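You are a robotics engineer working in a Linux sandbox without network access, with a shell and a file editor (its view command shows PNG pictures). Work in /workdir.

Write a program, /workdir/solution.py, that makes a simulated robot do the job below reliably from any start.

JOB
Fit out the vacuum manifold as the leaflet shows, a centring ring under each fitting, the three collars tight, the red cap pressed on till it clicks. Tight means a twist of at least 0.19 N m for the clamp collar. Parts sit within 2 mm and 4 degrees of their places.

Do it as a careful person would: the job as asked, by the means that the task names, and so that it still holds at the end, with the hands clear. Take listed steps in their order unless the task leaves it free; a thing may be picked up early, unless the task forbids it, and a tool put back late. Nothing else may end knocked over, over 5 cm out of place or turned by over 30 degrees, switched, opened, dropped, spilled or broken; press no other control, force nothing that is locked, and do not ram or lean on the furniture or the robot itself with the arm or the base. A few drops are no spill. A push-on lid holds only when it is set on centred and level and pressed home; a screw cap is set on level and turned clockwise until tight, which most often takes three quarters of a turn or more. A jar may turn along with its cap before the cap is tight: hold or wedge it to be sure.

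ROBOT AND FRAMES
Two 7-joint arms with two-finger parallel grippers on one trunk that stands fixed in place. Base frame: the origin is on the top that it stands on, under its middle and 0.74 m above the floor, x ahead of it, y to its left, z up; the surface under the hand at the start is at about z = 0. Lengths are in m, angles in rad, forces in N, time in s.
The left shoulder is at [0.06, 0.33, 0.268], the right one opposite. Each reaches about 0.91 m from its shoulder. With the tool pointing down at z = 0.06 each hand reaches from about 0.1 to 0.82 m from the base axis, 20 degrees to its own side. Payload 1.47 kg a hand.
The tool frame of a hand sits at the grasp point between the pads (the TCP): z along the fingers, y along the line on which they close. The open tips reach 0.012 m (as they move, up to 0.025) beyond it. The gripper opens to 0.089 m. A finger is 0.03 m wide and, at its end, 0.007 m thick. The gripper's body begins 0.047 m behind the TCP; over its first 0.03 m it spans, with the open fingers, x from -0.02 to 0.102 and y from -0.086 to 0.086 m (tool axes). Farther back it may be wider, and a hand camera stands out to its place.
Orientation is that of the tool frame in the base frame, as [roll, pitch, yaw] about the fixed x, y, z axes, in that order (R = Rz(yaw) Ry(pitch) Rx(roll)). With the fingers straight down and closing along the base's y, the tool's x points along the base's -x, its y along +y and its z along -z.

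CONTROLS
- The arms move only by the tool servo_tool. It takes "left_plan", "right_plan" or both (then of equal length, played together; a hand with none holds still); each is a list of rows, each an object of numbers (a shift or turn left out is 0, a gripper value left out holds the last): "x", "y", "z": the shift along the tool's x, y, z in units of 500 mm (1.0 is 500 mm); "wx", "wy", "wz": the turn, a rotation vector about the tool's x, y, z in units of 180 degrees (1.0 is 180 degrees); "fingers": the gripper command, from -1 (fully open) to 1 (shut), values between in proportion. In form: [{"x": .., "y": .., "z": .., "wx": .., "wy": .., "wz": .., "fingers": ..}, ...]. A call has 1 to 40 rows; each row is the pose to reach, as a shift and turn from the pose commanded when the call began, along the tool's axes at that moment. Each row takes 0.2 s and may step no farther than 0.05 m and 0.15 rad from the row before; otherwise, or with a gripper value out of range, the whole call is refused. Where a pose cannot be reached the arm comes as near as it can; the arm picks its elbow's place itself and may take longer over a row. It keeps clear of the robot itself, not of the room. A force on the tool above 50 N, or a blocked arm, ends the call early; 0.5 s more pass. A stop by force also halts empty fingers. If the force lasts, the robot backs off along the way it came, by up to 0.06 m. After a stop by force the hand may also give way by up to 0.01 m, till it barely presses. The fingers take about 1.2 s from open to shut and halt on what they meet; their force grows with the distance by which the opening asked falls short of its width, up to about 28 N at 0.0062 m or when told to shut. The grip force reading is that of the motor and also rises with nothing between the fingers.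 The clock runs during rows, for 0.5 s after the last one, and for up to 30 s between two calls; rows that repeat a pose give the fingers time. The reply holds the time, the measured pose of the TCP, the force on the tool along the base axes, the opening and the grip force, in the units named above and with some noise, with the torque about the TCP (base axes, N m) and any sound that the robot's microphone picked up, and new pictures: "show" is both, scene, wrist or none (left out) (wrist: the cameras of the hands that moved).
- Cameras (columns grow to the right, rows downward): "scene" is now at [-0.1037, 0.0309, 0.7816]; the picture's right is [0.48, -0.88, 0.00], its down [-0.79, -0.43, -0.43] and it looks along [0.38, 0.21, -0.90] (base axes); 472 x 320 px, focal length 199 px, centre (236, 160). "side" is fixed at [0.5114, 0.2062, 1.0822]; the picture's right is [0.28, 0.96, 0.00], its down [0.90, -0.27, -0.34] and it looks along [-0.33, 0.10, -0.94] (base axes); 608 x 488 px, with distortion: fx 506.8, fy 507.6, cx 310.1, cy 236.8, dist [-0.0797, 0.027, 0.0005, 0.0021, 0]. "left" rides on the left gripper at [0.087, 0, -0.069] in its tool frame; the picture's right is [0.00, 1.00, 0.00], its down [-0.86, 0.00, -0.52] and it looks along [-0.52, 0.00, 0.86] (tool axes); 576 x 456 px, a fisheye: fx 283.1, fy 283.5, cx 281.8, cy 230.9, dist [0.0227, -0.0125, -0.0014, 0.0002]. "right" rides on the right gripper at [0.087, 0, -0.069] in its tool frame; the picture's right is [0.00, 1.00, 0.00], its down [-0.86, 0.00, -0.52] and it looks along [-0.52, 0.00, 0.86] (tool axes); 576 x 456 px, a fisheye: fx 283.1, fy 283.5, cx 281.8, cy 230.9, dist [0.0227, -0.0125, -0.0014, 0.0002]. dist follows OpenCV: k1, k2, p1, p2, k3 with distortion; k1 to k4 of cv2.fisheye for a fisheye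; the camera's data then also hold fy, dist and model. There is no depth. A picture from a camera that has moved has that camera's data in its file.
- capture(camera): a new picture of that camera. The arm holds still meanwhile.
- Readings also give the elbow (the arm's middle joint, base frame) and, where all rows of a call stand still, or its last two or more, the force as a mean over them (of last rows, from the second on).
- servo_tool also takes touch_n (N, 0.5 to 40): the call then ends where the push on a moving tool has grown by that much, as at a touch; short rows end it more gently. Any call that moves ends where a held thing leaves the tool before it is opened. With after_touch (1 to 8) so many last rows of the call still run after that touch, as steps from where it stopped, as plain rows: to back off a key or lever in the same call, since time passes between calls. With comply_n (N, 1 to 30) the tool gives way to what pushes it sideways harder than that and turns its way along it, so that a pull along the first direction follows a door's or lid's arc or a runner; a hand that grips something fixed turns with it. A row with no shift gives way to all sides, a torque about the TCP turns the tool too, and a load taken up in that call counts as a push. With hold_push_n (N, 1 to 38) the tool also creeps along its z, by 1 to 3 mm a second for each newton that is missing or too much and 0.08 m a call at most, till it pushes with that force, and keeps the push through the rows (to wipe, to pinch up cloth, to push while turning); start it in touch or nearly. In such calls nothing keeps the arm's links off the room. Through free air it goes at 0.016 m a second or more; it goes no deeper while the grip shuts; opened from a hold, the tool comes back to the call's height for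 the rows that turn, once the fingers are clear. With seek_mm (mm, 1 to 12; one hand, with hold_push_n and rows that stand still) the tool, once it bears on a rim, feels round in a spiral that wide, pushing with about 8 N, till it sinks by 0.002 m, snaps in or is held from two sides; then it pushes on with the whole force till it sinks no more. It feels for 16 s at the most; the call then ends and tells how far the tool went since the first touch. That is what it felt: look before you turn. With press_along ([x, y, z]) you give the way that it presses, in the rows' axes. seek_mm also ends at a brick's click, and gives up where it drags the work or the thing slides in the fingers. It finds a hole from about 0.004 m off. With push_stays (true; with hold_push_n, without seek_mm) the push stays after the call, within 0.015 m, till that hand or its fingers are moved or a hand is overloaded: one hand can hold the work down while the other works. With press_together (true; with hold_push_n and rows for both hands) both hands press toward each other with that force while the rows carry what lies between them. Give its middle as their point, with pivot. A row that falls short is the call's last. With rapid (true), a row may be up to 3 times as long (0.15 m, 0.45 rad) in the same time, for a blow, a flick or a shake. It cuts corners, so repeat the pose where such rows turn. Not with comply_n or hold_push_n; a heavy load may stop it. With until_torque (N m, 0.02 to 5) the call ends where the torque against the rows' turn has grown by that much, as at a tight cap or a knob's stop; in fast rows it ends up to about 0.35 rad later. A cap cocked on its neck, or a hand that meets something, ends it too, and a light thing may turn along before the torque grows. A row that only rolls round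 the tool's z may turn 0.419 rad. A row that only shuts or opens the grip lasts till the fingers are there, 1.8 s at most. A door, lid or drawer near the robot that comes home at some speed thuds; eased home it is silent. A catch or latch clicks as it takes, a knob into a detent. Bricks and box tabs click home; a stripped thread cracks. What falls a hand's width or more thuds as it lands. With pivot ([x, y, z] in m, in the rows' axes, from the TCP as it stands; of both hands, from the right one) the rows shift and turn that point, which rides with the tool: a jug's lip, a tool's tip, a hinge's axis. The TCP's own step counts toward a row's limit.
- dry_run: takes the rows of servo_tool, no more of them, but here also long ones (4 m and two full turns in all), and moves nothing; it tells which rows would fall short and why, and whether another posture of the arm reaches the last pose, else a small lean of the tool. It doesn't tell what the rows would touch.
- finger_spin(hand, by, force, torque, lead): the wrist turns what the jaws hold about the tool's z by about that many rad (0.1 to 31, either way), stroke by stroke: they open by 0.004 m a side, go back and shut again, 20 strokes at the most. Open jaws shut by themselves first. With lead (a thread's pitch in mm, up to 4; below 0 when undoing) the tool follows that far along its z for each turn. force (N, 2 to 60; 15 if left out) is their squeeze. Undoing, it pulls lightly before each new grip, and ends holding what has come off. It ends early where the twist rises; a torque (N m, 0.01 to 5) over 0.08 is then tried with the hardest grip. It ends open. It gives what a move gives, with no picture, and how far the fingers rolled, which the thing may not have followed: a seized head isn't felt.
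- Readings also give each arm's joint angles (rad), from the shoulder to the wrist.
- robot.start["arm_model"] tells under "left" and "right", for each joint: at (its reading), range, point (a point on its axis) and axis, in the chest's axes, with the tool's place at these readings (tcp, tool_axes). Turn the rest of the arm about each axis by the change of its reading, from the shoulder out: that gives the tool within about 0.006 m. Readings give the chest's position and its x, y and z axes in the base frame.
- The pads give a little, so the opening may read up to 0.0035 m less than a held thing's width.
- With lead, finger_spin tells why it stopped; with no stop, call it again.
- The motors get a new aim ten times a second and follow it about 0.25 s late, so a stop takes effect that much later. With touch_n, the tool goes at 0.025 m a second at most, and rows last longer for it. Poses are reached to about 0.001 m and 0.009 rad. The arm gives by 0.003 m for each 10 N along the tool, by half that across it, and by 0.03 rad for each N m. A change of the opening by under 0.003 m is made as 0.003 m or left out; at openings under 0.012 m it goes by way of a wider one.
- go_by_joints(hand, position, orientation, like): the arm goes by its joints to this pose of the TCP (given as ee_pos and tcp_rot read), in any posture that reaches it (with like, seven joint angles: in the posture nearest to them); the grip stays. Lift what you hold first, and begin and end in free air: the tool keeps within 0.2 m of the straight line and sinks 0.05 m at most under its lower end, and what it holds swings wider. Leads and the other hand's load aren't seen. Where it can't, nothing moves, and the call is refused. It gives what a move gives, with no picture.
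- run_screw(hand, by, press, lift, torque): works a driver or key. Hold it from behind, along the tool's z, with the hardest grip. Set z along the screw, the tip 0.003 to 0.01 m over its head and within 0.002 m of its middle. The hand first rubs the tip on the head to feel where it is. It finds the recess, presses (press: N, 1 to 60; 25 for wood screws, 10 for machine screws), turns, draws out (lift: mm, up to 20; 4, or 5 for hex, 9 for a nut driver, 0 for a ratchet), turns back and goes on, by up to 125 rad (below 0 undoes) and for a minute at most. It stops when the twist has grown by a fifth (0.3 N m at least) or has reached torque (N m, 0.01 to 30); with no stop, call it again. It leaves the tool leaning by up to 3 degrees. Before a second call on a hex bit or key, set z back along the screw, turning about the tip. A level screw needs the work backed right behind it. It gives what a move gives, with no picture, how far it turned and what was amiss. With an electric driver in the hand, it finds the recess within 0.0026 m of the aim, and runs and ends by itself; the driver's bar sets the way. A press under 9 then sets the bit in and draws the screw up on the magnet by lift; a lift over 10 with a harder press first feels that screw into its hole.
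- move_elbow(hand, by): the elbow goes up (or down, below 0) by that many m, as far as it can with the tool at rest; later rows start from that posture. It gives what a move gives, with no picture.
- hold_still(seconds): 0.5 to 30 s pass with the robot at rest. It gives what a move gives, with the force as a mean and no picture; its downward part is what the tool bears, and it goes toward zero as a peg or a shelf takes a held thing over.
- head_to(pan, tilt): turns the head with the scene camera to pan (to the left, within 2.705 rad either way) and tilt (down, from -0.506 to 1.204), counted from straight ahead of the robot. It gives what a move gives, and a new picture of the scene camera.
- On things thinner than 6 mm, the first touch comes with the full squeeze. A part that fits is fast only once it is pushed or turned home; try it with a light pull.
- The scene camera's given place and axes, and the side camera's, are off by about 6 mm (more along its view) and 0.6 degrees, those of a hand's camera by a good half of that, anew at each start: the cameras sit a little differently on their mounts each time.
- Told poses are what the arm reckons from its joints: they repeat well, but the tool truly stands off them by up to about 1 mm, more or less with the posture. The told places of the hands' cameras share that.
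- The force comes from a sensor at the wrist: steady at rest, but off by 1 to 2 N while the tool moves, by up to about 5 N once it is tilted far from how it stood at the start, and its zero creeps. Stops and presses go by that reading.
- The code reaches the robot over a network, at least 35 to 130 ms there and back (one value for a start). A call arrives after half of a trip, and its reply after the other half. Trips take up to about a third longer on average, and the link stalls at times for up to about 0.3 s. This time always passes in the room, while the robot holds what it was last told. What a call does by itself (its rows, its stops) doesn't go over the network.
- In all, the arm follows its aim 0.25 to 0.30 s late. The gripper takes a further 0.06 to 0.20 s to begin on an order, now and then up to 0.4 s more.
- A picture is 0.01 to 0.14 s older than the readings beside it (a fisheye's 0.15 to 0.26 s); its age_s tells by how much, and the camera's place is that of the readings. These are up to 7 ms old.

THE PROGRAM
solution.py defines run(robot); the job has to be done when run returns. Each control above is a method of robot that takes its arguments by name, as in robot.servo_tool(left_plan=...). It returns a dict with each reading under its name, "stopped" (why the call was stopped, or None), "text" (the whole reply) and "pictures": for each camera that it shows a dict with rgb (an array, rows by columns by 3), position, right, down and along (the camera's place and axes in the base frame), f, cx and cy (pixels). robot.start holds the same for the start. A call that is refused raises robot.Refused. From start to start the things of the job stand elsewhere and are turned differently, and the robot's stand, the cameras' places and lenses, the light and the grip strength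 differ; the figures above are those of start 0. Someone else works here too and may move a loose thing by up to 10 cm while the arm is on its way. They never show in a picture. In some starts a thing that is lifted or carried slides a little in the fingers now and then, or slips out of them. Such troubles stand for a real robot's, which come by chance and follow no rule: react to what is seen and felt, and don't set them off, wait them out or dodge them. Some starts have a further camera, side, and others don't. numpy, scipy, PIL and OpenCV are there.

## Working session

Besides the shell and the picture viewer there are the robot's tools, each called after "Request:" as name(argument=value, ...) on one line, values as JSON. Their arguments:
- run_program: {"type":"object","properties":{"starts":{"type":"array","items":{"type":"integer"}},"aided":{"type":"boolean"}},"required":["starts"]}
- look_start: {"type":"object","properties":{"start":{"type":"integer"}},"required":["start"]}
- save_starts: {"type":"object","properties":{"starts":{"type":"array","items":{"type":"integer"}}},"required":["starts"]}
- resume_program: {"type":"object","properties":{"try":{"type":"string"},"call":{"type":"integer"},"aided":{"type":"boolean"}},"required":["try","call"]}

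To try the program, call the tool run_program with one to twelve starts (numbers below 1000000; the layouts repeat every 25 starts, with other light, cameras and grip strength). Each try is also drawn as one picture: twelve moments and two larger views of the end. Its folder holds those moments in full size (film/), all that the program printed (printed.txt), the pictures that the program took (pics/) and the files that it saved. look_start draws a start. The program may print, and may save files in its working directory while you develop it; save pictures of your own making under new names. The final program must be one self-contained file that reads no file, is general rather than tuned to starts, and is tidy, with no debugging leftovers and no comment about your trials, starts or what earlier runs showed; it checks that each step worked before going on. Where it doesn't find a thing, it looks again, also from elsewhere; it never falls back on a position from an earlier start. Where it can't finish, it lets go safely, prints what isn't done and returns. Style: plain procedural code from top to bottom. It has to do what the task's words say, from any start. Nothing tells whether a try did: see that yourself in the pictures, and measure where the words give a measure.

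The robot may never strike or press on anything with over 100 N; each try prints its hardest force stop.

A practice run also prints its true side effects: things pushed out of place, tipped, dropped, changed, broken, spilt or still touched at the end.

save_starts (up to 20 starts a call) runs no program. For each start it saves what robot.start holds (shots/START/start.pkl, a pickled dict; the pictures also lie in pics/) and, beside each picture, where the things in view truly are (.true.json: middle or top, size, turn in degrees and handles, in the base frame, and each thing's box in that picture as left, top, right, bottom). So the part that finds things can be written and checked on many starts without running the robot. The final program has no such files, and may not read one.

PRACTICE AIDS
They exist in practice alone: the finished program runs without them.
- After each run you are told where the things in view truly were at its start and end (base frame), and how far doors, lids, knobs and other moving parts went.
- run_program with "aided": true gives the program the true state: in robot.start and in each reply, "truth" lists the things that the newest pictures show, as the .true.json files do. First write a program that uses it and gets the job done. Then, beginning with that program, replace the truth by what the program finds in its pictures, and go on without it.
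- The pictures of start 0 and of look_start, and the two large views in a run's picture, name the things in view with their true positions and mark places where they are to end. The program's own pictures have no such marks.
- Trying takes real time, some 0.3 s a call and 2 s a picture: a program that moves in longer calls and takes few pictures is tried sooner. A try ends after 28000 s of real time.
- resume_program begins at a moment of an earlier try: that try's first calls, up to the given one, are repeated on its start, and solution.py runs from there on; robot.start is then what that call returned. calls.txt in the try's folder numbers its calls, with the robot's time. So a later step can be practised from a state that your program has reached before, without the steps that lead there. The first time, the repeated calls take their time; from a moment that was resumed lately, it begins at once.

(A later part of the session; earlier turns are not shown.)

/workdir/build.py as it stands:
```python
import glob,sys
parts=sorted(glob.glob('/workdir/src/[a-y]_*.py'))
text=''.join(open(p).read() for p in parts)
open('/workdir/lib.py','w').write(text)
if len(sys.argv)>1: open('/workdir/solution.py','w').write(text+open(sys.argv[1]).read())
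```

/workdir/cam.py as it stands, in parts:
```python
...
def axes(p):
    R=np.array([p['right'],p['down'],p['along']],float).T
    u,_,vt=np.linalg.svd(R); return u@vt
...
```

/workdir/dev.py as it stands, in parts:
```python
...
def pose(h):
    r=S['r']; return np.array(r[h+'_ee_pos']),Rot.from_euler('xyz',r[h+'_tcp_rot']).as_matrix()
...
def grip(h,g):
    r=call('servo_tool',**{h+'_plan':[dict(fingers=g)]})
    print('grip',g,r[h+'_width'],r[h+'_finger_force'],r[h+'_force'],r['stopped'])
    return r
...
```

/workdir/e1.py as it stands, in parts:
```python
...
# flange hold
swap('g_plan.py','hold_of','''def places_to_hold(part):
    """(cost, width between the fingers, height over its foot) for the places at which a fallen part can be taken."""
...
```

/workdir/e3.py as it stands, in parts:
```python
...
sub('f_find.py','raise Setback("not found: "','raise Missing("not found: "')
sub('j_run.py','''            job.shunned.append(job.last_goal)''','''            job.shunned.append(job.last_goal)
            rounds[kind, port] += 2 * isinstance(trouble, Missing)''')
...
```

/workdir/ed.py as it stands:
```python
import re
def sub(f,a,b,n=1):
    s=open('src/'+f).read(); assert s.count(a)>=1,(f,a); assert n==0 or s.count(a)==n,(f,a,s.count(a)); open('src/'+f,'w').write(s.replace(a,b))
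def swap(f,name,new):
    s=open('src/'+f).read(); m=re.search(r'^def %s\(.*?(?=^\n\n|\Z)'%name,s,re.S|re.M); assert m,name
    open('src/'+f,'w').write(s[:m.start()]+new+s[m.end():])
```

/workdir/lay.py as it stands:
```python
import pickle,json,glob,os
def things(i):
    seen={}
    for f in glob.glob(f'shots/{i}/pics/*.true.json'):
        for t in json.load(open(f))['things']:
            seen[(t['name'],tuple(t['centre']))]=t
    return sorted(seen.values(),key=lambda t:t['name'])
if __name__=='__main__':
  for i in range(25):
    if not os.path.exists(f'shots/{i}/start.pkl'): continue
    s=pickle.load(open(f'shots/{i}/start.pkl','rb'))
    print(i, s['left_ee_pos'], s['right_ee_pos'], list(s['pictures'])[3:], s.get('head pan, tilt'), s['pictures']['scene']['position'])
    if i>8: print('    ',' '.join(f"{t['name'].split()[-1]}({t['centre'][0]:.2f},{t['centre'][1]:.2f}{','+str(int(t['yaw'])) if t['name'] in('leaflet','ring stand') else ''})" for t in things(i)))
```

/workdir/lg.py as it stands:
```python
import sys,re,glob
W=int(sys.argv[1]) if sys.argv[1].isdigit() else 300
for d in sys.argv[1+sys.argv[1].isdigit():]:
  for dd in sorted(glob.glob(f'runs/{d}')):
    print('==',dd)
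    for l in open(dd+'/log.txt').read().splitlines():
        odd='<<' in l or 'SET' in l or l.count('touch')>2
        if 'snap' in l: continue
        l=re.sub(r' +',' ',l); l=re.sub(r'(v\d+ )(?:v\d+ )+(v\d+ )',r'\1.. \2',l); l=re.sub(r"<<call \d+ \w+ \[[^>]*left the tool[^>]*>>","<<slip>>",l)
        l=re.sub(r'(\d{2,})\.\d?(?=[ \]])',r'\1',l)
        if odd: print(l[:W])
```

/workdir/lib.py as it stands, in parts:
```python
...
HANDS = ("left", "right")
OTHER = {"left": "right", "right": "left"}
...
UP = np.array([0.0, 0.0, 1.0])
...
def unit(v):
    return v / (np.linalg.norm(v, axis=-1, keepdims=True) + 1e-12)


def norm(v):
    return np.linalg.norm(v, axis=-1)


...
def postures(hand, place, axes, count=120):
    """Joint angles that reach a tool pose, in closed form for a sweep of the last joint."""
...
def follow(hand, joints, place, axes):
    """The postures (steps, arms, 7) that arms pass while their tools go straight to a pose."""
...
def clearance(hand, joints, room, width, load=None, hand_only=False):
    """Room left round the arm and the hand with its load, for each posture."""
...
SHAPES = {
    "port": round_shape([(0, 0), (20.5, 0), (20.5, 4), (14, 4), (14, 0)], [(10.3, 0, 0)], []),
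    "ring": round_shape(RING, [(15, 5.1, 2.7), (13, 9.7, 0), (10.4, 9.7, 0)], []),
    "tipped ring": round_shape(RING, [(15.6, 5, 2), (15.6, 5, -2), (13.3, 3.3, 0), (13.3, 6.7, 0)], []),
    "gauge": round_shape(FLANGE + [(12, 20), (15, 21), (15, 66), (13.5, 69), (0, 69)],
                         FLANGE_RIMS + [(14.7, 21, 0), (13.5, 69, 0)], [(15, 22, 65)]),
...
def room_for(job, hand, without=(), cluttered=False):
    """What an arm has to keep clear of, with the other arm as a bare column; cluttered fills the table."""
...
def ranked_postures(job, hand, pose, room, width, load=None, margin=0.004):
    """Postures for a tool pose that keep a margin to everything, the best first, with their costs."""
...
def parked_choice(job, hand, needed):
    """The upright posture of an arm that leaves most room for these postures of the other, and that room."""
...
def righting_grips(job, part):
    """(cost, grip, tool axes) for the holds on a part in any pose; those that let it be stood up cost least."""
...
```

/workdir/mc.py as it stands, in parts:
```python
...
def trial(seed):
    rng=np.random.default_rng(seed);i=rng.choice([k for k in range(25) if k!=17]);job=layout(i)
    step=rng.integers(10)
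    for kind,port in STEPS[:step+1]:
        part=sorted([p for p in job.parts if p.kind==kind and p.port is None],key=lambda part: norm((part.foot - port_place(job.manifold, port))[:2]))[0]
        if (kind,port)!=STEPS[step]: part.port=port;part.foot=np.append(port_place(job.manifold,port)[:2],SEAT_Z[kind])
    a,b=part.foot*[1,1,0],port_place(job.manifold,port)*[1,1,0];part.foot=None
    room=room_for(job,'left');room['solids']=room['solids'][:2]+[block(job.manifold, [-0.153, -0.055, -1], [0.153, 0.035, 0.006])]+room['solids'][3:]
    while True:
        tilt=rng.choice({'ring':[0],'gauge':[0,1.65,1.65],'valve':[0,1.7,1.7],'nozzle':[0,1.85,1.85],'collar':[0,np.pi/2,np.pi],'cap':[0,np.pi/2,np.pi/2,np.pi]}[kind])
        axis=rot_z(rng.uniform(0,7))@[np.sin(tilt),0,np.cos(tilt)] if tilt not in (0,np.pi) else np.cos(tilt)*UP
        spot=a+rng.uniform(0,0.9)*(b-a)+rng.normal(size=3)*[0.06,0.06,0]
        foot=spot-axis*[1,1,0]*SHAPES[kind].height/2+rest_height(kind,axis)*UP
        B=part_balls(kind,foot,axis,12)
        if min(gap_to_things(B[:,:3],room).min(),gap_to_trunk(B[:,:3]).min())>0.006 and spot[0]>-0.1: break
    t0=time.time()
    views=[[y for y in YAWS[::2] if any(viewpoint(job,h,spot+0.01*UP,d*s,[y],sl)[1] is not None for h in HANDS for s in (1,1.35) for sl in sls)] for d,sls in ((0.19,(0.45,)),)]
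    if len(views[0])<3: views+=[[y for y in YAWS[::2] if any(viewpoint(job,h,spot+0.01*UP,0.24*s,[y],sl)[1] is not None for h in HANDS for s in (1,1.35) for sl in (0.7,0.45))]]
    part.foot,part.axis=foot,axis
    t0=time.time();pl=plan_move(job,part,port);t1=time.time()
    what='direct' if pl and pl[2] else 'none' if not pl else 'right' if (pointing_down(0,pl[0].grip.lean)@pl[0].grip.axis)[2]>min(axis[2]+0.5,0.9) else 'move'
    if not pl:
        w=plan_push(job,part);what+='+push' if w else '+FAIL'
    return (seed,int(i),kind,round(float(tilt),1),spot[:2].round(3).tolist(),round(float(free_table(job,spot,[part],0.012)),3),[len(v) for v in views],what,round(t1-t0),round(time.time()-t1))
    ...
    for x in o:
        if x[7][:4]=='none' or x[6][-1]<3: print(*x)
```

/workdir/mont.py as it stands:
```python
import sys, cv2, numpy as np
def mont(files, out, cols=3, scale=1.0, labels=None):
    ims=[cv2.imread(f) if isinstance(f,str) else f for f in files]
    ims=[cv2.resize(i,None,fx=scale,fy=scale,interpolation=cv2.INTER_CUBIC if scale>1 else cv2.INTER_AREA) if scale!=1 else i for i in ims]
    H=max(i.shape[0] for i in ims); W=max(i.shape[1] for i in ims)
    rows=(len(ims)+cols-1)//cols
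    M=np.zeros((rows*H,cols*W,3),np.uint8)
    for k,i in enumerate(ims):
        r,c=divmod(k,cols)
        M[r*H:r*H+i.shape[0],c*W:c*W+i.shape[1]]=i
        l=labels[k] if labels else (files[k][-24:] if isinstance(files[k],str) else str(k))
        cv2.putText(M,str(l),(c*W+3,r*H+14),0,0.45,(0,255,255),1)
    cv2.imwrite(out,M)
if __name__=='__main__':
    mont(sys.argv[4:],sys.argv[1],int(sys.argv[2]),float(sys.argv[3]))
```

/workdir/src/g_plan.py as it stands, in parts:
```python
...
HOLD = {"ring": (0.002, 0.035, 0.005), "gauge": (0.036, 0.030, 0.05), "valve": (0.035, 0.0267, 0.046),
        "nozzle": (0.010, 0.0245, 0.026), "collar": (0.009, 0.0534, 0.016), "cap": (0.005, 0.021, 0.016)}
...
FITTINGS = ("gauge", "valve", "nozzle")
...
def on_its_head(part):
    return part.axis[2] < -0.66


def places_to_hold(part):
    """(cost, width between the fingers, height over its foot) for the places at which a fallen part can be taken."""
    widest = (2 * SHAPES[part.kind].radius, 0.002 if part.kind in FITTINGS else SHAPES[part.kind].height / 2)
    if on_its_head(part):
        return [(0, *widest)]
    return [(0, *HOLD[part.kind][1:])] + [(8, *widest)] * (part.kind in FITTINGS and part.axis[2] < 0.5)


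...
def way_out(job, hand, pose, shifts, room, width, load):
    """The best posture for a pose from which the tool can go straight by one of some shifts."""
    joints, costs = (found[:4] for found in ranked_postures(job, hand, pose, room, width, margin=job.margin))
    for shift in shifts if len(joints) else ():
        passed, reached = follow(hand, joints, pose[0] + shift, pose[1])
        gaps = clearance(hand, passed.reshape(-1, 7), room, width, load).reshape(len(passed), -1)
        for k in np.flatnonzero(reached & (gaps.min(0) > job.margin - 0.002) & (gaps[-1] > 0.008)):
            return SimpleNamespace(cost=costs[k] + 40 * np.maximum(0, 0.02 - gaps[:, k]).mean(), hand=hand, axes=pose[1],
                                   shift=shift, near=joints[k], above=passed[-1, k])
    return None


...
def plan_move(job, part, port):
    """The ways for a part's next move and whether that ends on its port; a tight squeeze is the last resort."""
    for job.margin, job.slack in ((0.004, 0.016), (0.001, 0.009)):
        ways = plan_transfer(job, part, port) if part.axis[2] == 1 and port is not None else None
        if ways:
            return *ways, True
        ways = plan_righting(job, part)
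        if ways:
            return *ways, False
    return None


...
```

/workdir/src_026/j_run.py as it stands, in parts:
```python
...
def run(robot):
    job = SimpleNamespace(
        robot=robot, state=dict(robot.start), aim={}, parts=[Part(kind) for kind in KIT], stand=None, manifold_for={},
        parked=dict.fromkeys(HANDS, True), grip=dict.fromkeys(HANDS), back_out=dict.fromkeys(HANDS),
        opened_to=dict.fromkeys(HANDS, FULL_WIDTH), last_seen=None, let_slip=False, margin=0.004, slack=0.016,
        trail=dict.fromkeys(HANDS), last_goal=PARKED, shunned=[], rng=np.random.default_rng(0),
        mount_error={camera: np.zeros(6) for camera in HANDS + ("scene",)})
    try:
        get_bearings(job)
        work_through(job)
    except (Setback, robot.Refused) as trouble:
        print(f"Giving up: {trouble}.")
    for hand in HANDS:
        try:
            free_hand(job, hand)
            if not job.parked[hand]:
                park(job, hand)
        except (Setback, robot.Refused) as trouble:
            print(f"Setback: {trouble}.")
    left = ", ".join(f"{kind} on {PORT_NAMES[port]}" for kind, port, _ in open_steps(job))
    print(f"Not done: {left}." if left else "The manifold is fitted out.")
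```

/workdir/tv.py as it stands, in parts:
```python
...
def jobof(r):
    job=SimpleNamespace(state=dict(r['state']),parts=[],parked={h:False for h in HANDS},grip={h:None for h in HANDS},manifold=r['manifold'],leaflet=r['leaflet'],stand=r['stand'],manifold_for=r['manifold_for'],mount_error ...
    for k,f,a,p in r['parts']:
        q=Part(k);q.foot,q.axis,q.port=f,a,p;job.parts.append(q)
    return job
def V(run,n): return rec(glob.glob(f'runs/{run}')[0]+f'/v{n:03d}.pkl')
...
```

```bash
cd /workdir && python3 - <<'EOF'
s=open('mc.py').read()
s=s.replace("spot=a+rng.uniform(0,0.9)*(b-a)+rng.normal(size=3)*[0.06,0.06,0]","spot=a+rng.uniform(0,0.9)*(b-a)*(seed<1000)+rng.normal(size=3)*[0.06,0.06,0]")
s=s.replace("    views=[[y for","    views=[[0,0,0]] or [[y for")
s=s.replace("if x[7][:4]=='none' or","if x[7][:4] in ('none','move') or")
open('mc2.py','w').write(s)
EOF
export OMP_NUM_THREADS=1 OPENBLAS_NUM_THREADS=1; time timeout 560 python3 mc2.py 1000 1200
```

```text
multiprocessing.pool.RemoteTraceback: 
"""
Traceback (most recent call last):
  File "/workdir/mc2.py", line 23, in trial
    t0=time.time();pl=plan_move(job,part,port);t1=time.time()
                      ~~~~~~~~~^^^^^^^^^^^^^^^
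  File "/workdir/lib.py", line 1443, in plan_move
    ways = plan_righting(job, part)
  File "/workdir/lib.py", line 1429, in plan_righting
    for (toll, grip, axes), hand in itertools.product(sorted(righting_grips(job, part), key=lambda option: option[0]), HANDS):
                                                      ~~~~~~^^^^^^^^^^^^^^^^^^^^^^^^^^^^^^^^^^^^^^^^^^^^^^^^^^^^^^^^^
  File "/workdir/lib.py", line 1405, in righting_grips
    for (dislike, width, along), side, lean in itertools.product(places_to_hold(part), (1, -1), leans):
                                                                 ~~~~~~~~~~~~~~^^^^^^
  File "/workdir/lib.py", line 1283, in places_to_hold
    return [(0, *HOLD[part.kind][1:])] + [(8, *widest)] * (part.kind in FITTINGS and part.axis[2] < 0.5)
                                         ~~~~~~~~~~~~~~~^~~~~~~~~~~~~~~~~~~~~~~~~~~~~~~~~~~~~~~~~~~~~~~~
TypeError: can't multiply sequence by non-int of type 'numpy.bool'
"""

The above exception was the direct cause of the following exception:

Traceback (most recent call last):
  File "/workdir/mc2.py", line 31, in <module>
    with Pool(2) as P: o=P.map(trial,list(seeds),1)
                         ~~~~~^^^^^^^^^^^^^^^^^^^^^
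TypeError: can't multiply sequence by non-int of type 'numpy.bool'

real	1m30.932s
user	2m56.780s
sys	0m0.736s
```

```bash
cd /workdir && cat tv.py | head -60; ls runs/026_start126 | tail -5; python3 lg.py 200 '026_start126' | tail -12
```

```text
import numpy as np,cv2,json,pickle,os,glob,time
from lib import *
from lay import things
from mont import mont
np.set_printoptions(precision=4,suppress=True,linewidth=200)
def pic(path):
    d=json.load(open(path.replace('.png','.json')));d['rgb']=cv2.imread(path)[:,:,::-1].copy()
    if 'dist' in d:d['dist']=np.array(d['dist'])
    return d
def fakejob(state): return SimpleNamespace(state=state)
def overlay(view,rgb,items,centre,size=70,zoom=4):
    c=project(view,np.array(centre,float)).astype(int)
    im=cv2.copyMakeBorder(rgb[:,:,::-1],400,400,400,400,0)[c[1]+400-size:c[1]+400+size,c[0]+400-size:c[0]+400+size]
    im=cv2.resize(im,None,fx=zoom,fy=zoom,interpolation=cv2.INTER_CUBIC)
    for kind,foot,axis in items:
        P,T=outline(kind,np.array(foot,float),np.array(axis,float),view.place);s=in_sight(view,P)
        for p,ok in zip((project(view,P)-c+size+.5)*zoom-.5,s):
            cv2.circle(im,(int(p[0]*16),int(p[1]*16)),12,(0,255,255) if ok else (255,0,255),-1,cv2.LINE_AA,4)
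    return im
KIND={'centring ring':'ring','gauge head':'gauge','vent valve':'valve','hose nozzle':'nozzle','clamp collar':'collar','dust cap':'cap'}
def rec(f): return pickle.load(open(f,'rb'))
def viewof(r,error=None):
    v=as_view(r['picture'],r['error'] if error is None else error);v.depth=depth_map(v,*robot_balls(fakejob(r['state'])));return v
def jobof(r):
    job=SimpleNamespace(state=dict(r['state']),parts=[],parked={h:False for h in HANDS},grip={h:None for h in HANDS},manifold=r['manifold'],leaflet=r['leaflet'],stand=r['stand'],manifold_for=r['manifold_for'],mount_error=r['mounts'],shunned=[],dead_ends=[],margin=0.004,slack=0.016,rng=np.random.default_rng(0),trail={h:None for h in HANDS})
    for k,f,a,p in r['parts']:
        q=Part(k);q.foot,q.axis,q.port=f,a,p;job.parts.append(q)
    return job
def V(run,n): return rec(glob.glob(f'runs/{run}')[0]+f'/v{n:03d}.pkl')
def truth(r,kind): return [(t['centre'],t['tilt'],t['yaw']) for t in r['truth'] if KIND.get(t['name'])==kind]
import lib; lib.note=lambda *a:print(*a)
v107.pkl
v108.pkl
v109.pkl
v110.pkl
v111.pkl
SET: no hand gets at the gauge; v68 .. v70 inspect 0.43/2 [ 27 -84 19] [ 4.3 9. -0.7]; v71 witness 0.52; 0.46 -1.0; <<push>> False; 
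SET: no hand gets at the gauge; v72 .. v74 inspect 0.39/2 [ 28 -84 18] [ 4.2 9.1 -0.8]; v75 witness 0.34; 0.37 -1.2; <<push>> False; 
SET: no hand gets at the gauge; v76 .. v78 inspect 0.40/2 [ 28 -85 19] [ 4.1 9.1 -0.8]; v79 witness 0.49; 0.43 -0.9; <<push>> False; 
SET: no hand gets at the gauge; v80 .. v82 inspect 0.37/2 [ 28 -85 19 ] [ 4.1 9.1 -0.8]; v83 witness 0.33; 0.36 -1.3; <<push>> False; 
SET: no hand gets at the gauge; v84 .. v86 inspect 0.40/2 [ 28 -85 19] [ 4.1 9.1 -0.8]; v87 witness 0.49; 0.43 -1.2; <<push>> False; 
SET: no hand gets at the gauge; v88 .. v90 inspect 0.41/2 [ 28 -84 20] [ 4.3 9. -0.4]; v91 witness 0.37; 0.42 -0.1; <<push>> False; 
SET: no hand gets at the gauge; v92 .. v94 inspect 0.40/2 [ 28 -84 20] [ 4.3 9. -0.4]; v95 witness 0.35; 0.41 0.0; <<push>> False; 
SET: no hand gets at the gauge; v96 .. v98 inspect 0.43/2 [ 27 -84 19] [ 4.3 9. -0.7]; v99 witness 0.39; 0.42 -0.5; <<push>> False; 
SET: no hand gets at the gauge; v100 .. v102 inspect 0.43/2 [ 27 -84 19] [ 4.3 9. -0.7]; v103 witness 0.50; 0.45 -1.4; <<push>> False; 
SET: no hand gets at the gauge; v104 .. v106 inspect 0.43/2 [ 27 -84 19] [ 4.2 9. -0.6]; v107 witness 0.33; 0.39 -1.0; <<push>> False; 
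SET: no hand gets at the gauge; v108 .. v110 inspect 0.43/2 [ 27 -84 19] [ 4.2 9.1 -0.8]; <<retrace True >>; v111 witness 0.32; 0.39 -1.0; <<push>> False; 
SET: no hand gets at the gauge; 
```

```bash
cd /workdir && python3 - <<'EOF'
from ed import *
swap('g_plan.py','places_to_hold','''def places_to_hold(part):
    """(cost, width between the fingers, height over its foot) for the places at which a fallen part can be taken."""
    usual, diameter = HOLD[part.kind][1:], 2 * SHAPES[part.kind].radius
    if part.kind not in FITTINGS:
        return [(0, diameter, SHAPES[part.kind].height / 2) if on_its_head(part) else (0, *usual)]
    return [(0, diameter, 0.002)] if on_its_head(part) else [(0, *usual), (8, diameter, 0.002)]
''')
EOF
python3 build.py hook.py; export OMP_NUM_THREADS=1 OPENBLAS_NUM_THREADS=1; cat > t40.py <<'EOF'
from tv import *
for run,n,kind,foot,axis,port in (('026_start126',111,'gauge',[.027,-.084,.019],[.42,.91,-.08],0),):
    r=V(run,n);job=jobof(r)
    part=[p for p in job.parts if p.foot is None][0];part.foot,part.axis=np.array(foot),unit(np.array(axis))
    t0=time.time();pl=plan_move(job,part,port);print(run,pl and (pl[0].hand,pl[0].grip.width,pl[0].grip.lean,pl[0].axes[:,2],pl[0].cost,job.margin,pl[1].foot),time.time()-t0)
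EOF
python3 t40.py; python3 lg.py 200 '026_start143' | tail -3;  ls runs/026_start143 | tail -1
```

```text
026_start126 None 8.881789922714233
SET: no hand gets at the ring; v120 .. v122 inspect 0.69/2 [224 339 7.6] [ 0. 0. 10]; v123 witness 0.64; 0.67 7.6; <<push>> False; 
SET: no hand gets at the ring; v124 .. v126 inspect 0.70/2 [224 339 8.1] [ 0. 0. 10]; v127 witness 0.65; 0.69 8.1; <<push>> False; 
SET: no hand gets at the ring; 
v127.pkl
```

```bash
cd /workdir && export OMP_NUM_THREADS=1 OPENBLAS_NUM_THREADS=1; cat > t41.py <<'EOF'
from tv import *
r=V('026_start126',111);job=jobof(r);job.margin,job.slack=0.001,0.009
part=[p for p in job.parts if p.foot is None][0];part.foot,part.axis=np.array([.027,-.084,.019]),unit(np.array([.42,.91,-.08]))
print([(p.kind,p.foot.round(3)) for p in job.parts if norm(p.foot-part.foot)<0.2],job.manifold)
G=sorted(righting_grips(job,part),key=lambda o:o[0]);print(len(G),sum(g[1].width>0.035 for g in G))
out=[]
for toll,g,axes in G:
    for h in HANDS:
        place=part.foot-axes@g.foot;J=postures(h,place,axes,60)
        if len(J):
            room=room_for(job,h,[part]);out.append((clearance(h,J,room,g.width+job.slack).max(),clearance(h,J[:1],room,g.width+job.slack,hand_only=True)[0],h,g.width,axes[:,2].round(2),axes[:,0].round(2),round(toll,1)))
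for o in sorted(out,key=lambda o:-o[0])[:8]: print(*o)
r=V('026_start143',127);job=jobof(r)
part=[p for p in job.parts if p.foot is None][0];part.foot,part.axis=np.array([.224,.339,.008]),UP
t0=time.time();pl=plan_move(job,part,0);print(pl and (pl[0].hand,pl[0].grip.width,pl[0].grip.lean,pl[0].axes[:,2],pl[0].cost,job.margin,pl[1].foot),time.time()-t0)
EOF
python3 t41.py
```

```text
[('gauge', array([ 0.027, -0.084,  0.019])), ('ring', array([ 0.186, -0.182,  0.072])), ('nozzle', array([0.092, 0.073, 0.   ]))] [ 0.25   -0.2453 -0.7848]
604 330
0.009034573737986726 0.009034573736908242 right 0.04 [ 0.24  0.51 -0.83] [0.35 0.75 0.56] 25.5
0.009034573737985671 0.009034573735375246 right 0.04 [ 0.24  0.51 -0.83] [-0.35 -0.75 -0.56] 25.5
0.008643593000218963 0.008643592993734428 right 0.04 [ 0.33  0.12 -0.94] [-0.33 -0.91 -0.24] 26.4
0.00864359299505701 0.008643592995056954 left 0.04 [ 0.33  0.12 -0.94] [-0.33 -0.91 -0.24] 26.4
0.008415868010615843 0.008415868010743436 left 0.04 [ 0.18  0.39 -0.9 ] [-0.38 -0.82 -0.43] 24.9
0.00841586800901511 0.008415868013597819 right 0.04 [ 0.18  0.39 -0.9 ] [-0.38 -0.82 -0.43] 24.9
0.00787989339943595 0.007879893397570706 right 0.04 [ 0.1   0.22 -0.97] [-0.41 -0.88 -0.25] 24.3
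0.00787989339632727 0.00787989339632727 left 0.04 [ 0.1   0.22 -0.97] [-0.41 -0.88 -0.25] 24.3
('right', 0.035, 0.0, array([ 0.,  0., -1.]), np.float64(1.3970747232473886), 0.001, array([0.2024, 0.1396, 0.072 ])) 3.6455256938934326
```

```bash
cd /workdir && export OMP_NUM_THREADS=1 OPENBLAS_NUM_THREADS=1; cat > t41.py <<'EOF'
from tv import *
r=V('026_start126',111);job=jobof(r);job.margin,job.slack=0.001,0.009
part=[p for p in job.parts if p.foot is None][0];part.foot,part.axis=np.array([.027,-.084,.019]),unit(np.array([.42,.91,-.08]))
G=sorted(righting_grips(job,part),key=lambda o:o[0])
n=0
for toll,g,axes in G:
    for h in HANDS:
        room=room_for(job,h,[part]);pose=(part.foot-axes@g.foot,axes)
        J,c=ranked_postures(job,h,pose,room,g.width+job.slack,margin=job.margin)
        if len(J) and n<14:
            n+=1;s=''
            for shift in (axes[:,2]*0.1/axes[2,2],0.1*UP):
                passed,reached=follow(h,J[:1],pose[0]+shift,axes)
                s+=f' {reached[0]} {(1000*clearance(h,passed[:,0],room,g.width+job.slack,g.balls)).round()} {1000*clearance(h,passed[:,0],room,g.width+job.slack).min():.0f}'
            print(h,g.width,axes[:,2].round(2),axes[:,0].round(2),s,round(parked_choice(job,OTHER[h],J[:1])[1],3))
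EOF
python3 t41.py
```

```text
left 0.04 [-0. -0. -1.] [-0.42 -0.91 -0.  ]  True [-11. -11.  -7.  -6. -14. -14. -14.] 5 True [-11. -11.  -7.  -6. -14. -14. -14.] 5 0.053
right 0.04 [-0. -0. -1.] [-0.42 -0.91 -0.  ]  True [-11. -11.  -7.  -6. -14. -14. -14.] 6 True [-11. -11.  -7.  -6. -14. -14. -14.] 6 0.056
left 0.04 [ 0.1   0.22 -0.97] [-0.41 -0.88 -0.25]  True [-12.  -9.  -7.  -4.  -4.  -0.   4.] 4 True [-12. -10.  -8.  -6. -14. -14. -14.] 1 0.053
right 0.04 [ 0.1   0.22 -0.97] [-0.41 -0.88 -0.25]  True [-12.  -9.  -7.  -4.  -4.  -0.   4.] 4 True [-12. -10.  -8.  -6. -14. -14. -14.] 1 0.056
right 0.04 [ 0.33  0.71 -0.62] [0.26 0.56 0.78]  True [-11.  -7.  -2.   8.  16.  17.  17.  17.  17.  18.  20.] 12 True [-12. -11.  -8.  -7. -14. -14. -14.] -1 0.056
left 0.04 [ 0.1   0.22 -0.97] [-0.41 -0.88 -0.25]  True [-12.  -9.  -7.  -4.  -4.  -0.   4.] 10 True [-12. -10.  -8.  -6. -14. -14. -14.] 7 0.051
right 0.04 [ 0.1   0.22 -0.97] [-0.41 -0.88 -0.25]  True [-12.  -9.  -7.  -4.  -4.  -0.   4.] 5 True [-12. -10.  -8.  -6. -14. -14. -14.] 7 0.056
left 0.04 [ 0.18  0.39 -0.9 ] [-0.38 -0.82 -0.43]  True [-12. -11.  -5.  -3.   2.   2.  -2.  -4.] -4 True [-12. -10.  -8.  -7. -14. -14. -14.] 2 0.025
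right 0.04 [ 0.18  0.39 -0.9 ] [-0.38 -0.82 -0.43]  True [-13. -11.  -5.  -3.   3.  10.  18.  24.] 8 True [-13. -10.  -8.  -7. -14. -14. -14.] 2 0.056
left 0.04 [ 0.37  0.81 -0.45] [0.19 0.41 0.89]  False [-12. -32. -60. -58. -55. -53. -54. -54. -55. -55. -55. -56. -56. -56. -56.] -60 True [-12. -12.  -8.  -7. -14. -14. -14.] -9 0.028
right 0.04 [ 0.37  0.81 -0.45] [0.19 0.41 0.89]  True [-11.  -6.   1.  10.  15.  15.  17.  19.  20.  18.  14.  13.  13.   9.   3.] 3 True [-12. -12.  -8. -18. -28. -36. -43.] -43 0.056
left 0.04 [ 0.24  0.51 -0.83] [-0.35 -0.75 -0.56]  True [-12. -10.  -7.  -8. -12. -18. -24. -29. -31.] -31 True [-12. -11.  -8.  -7. -14. -14. -14.] -0 0.014
right 0.04 [ 0.24  0.51 -0.83] [-0.35 -0.75 -0.56]  True [-12. -10.  -4.   0.   5.   6.   6.   6.   6.] 4 True [-12. -11.  -8.  -7. -14. -14. -14.] 3 0.056
left 0.04 [ 0.24  0.51 -0.83] [0.35 0.75 0.56]  True [-12. -10.  -7.  -7.  -9. -11. -11.  -9.  -9.] -11 True [-12. -10.  -8.  -7. -14. -14. -14.] -2 0.014
```

```bash
cd /workdir && python3 - <<'EOF'
from ed import *
sub('g_plan.py','''        for k in np.flatnonzero(reached & (gaps.min(0) > job.margin - 0.002) & (gaps[-1] > 0.008)):''','''        leeway = 0 if load is None else job.graze * np.maximum(0, 1 - np.arange(len(passed))[:, None] / 4)
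        for k in np.flatnonzero(reached & ((gaps + leeway).min(0) > job.margin - 0.002) & (gaps[-1] > 0.008)):''',1)
sub('g_plan.py','"""The best posture for a pose from which the tool can go straight by one of some shifts."""','"""The best posture for a pose from which the tool can go straight by one of some shifts; a load may graze at first."""',1)
sub('g_plan.py','for job.margin, job.slack in ((0.004, 0.016), (0.001, 0.009)):','for job.margin, job.slack, job.graze in ((0.004, 0.016, 0.0), (0.001, 0.009, 0.013)):',1)
sub('j_run.py','margin=0.004, slack=0.016,','margin=0.004, slack=0.016, graze=0.0,',1)
EOF
sed -i 's/margin=0.004,slack=0.016/margin=0.004,slack=0.016,graze=0.0/' tv.py f2.py; python3 build.py hook.py; export OMP_NUM_THREADS=1 OPENBLAS_NUM_THREADS=1; python3 t40.py;  time timeout 540 python3 mc2.py 1000 1200
```

```text
026_start126 ('left', np.float64(0.04), np.float64(0.0), array([-0.4481,  0.2185, -0.8669]), np.float64(2.1127729272214304), 0.001, array([0.2214, 0.1507, 0.0233])) 9.283632755279541
Counter({'direct': 102, 'right': 84, 'move': 13, 'none+FAIL': 1})
1006 12 gauge 1.6 [0.416, 0.129] 0.046 [3] move 1 0
1035 4 gauge 1.6 [0.428, 0.103] 0.083 [3] move 1 0
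1039 12 collar 1.6 [-0.086, 0.021] 0.039 [3] none+FAIL 3 5
1085 13 collar 1.6 [-0.094, 0.091] 0.081 [3] move 1 0
1090 6 collar 1.6 [0.101, 0.06] 0.021 [3] move 1 0
1116 4 cap 1.6 [-0.096, -0.084] 0.077 [3] move 1 0
1118 23 gauge 1.6 [0.388, 0.278] 0.06 [3] move 1 0
1122 19 cap 1.6 [-0.055, 0.123] 0.084 [3] move 1 0
1134 16 nozzle 1.9 [0.341, 0.114] 0.01 [3] move 1 0
1138 10 nozzle 1.9 [-0.06, 0.067] 0.04 [3] move 1 0
1150 22 valve 1.7 [0.382, 0.109] 0.069 [3] move 1 0
1168 8 valve 1.7 [0.181, 0.233] 0.033 [3] move 2 0
1190 14 valve 1.7 [0.277, 0.37] 0.061 [3] move 1 0
1194 23 valve 1.7 [0.364, 0.147] 0.023 [3] move 2 0
real	1m38.701s
user	3m13.554s
sys	0m0.842s
```

```bash
cd /workdir && python3 build.py hook.py && python3 -c "import ast;ast.parse(open('solution.py').read())" && tail -5 solution.py | cut -c1-120
```

```text
        if reply["stopped"] and "leaves" in reply["stopped"] + "" or reply["stopped"] and "held" in reply["stopped"]: od
        big = max(np.abs(reply[h + "_force"]).max() for h in HANDS)
        if big > 30 or reply["stopped"] and "50" in reply["stopped"]: odd.append("FORCE %.0f %s %s" % (big, [f.name for 
        if odd: _log.write(f"<<call {_n[1]} {control} {odd}>> ")
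    return reply
```

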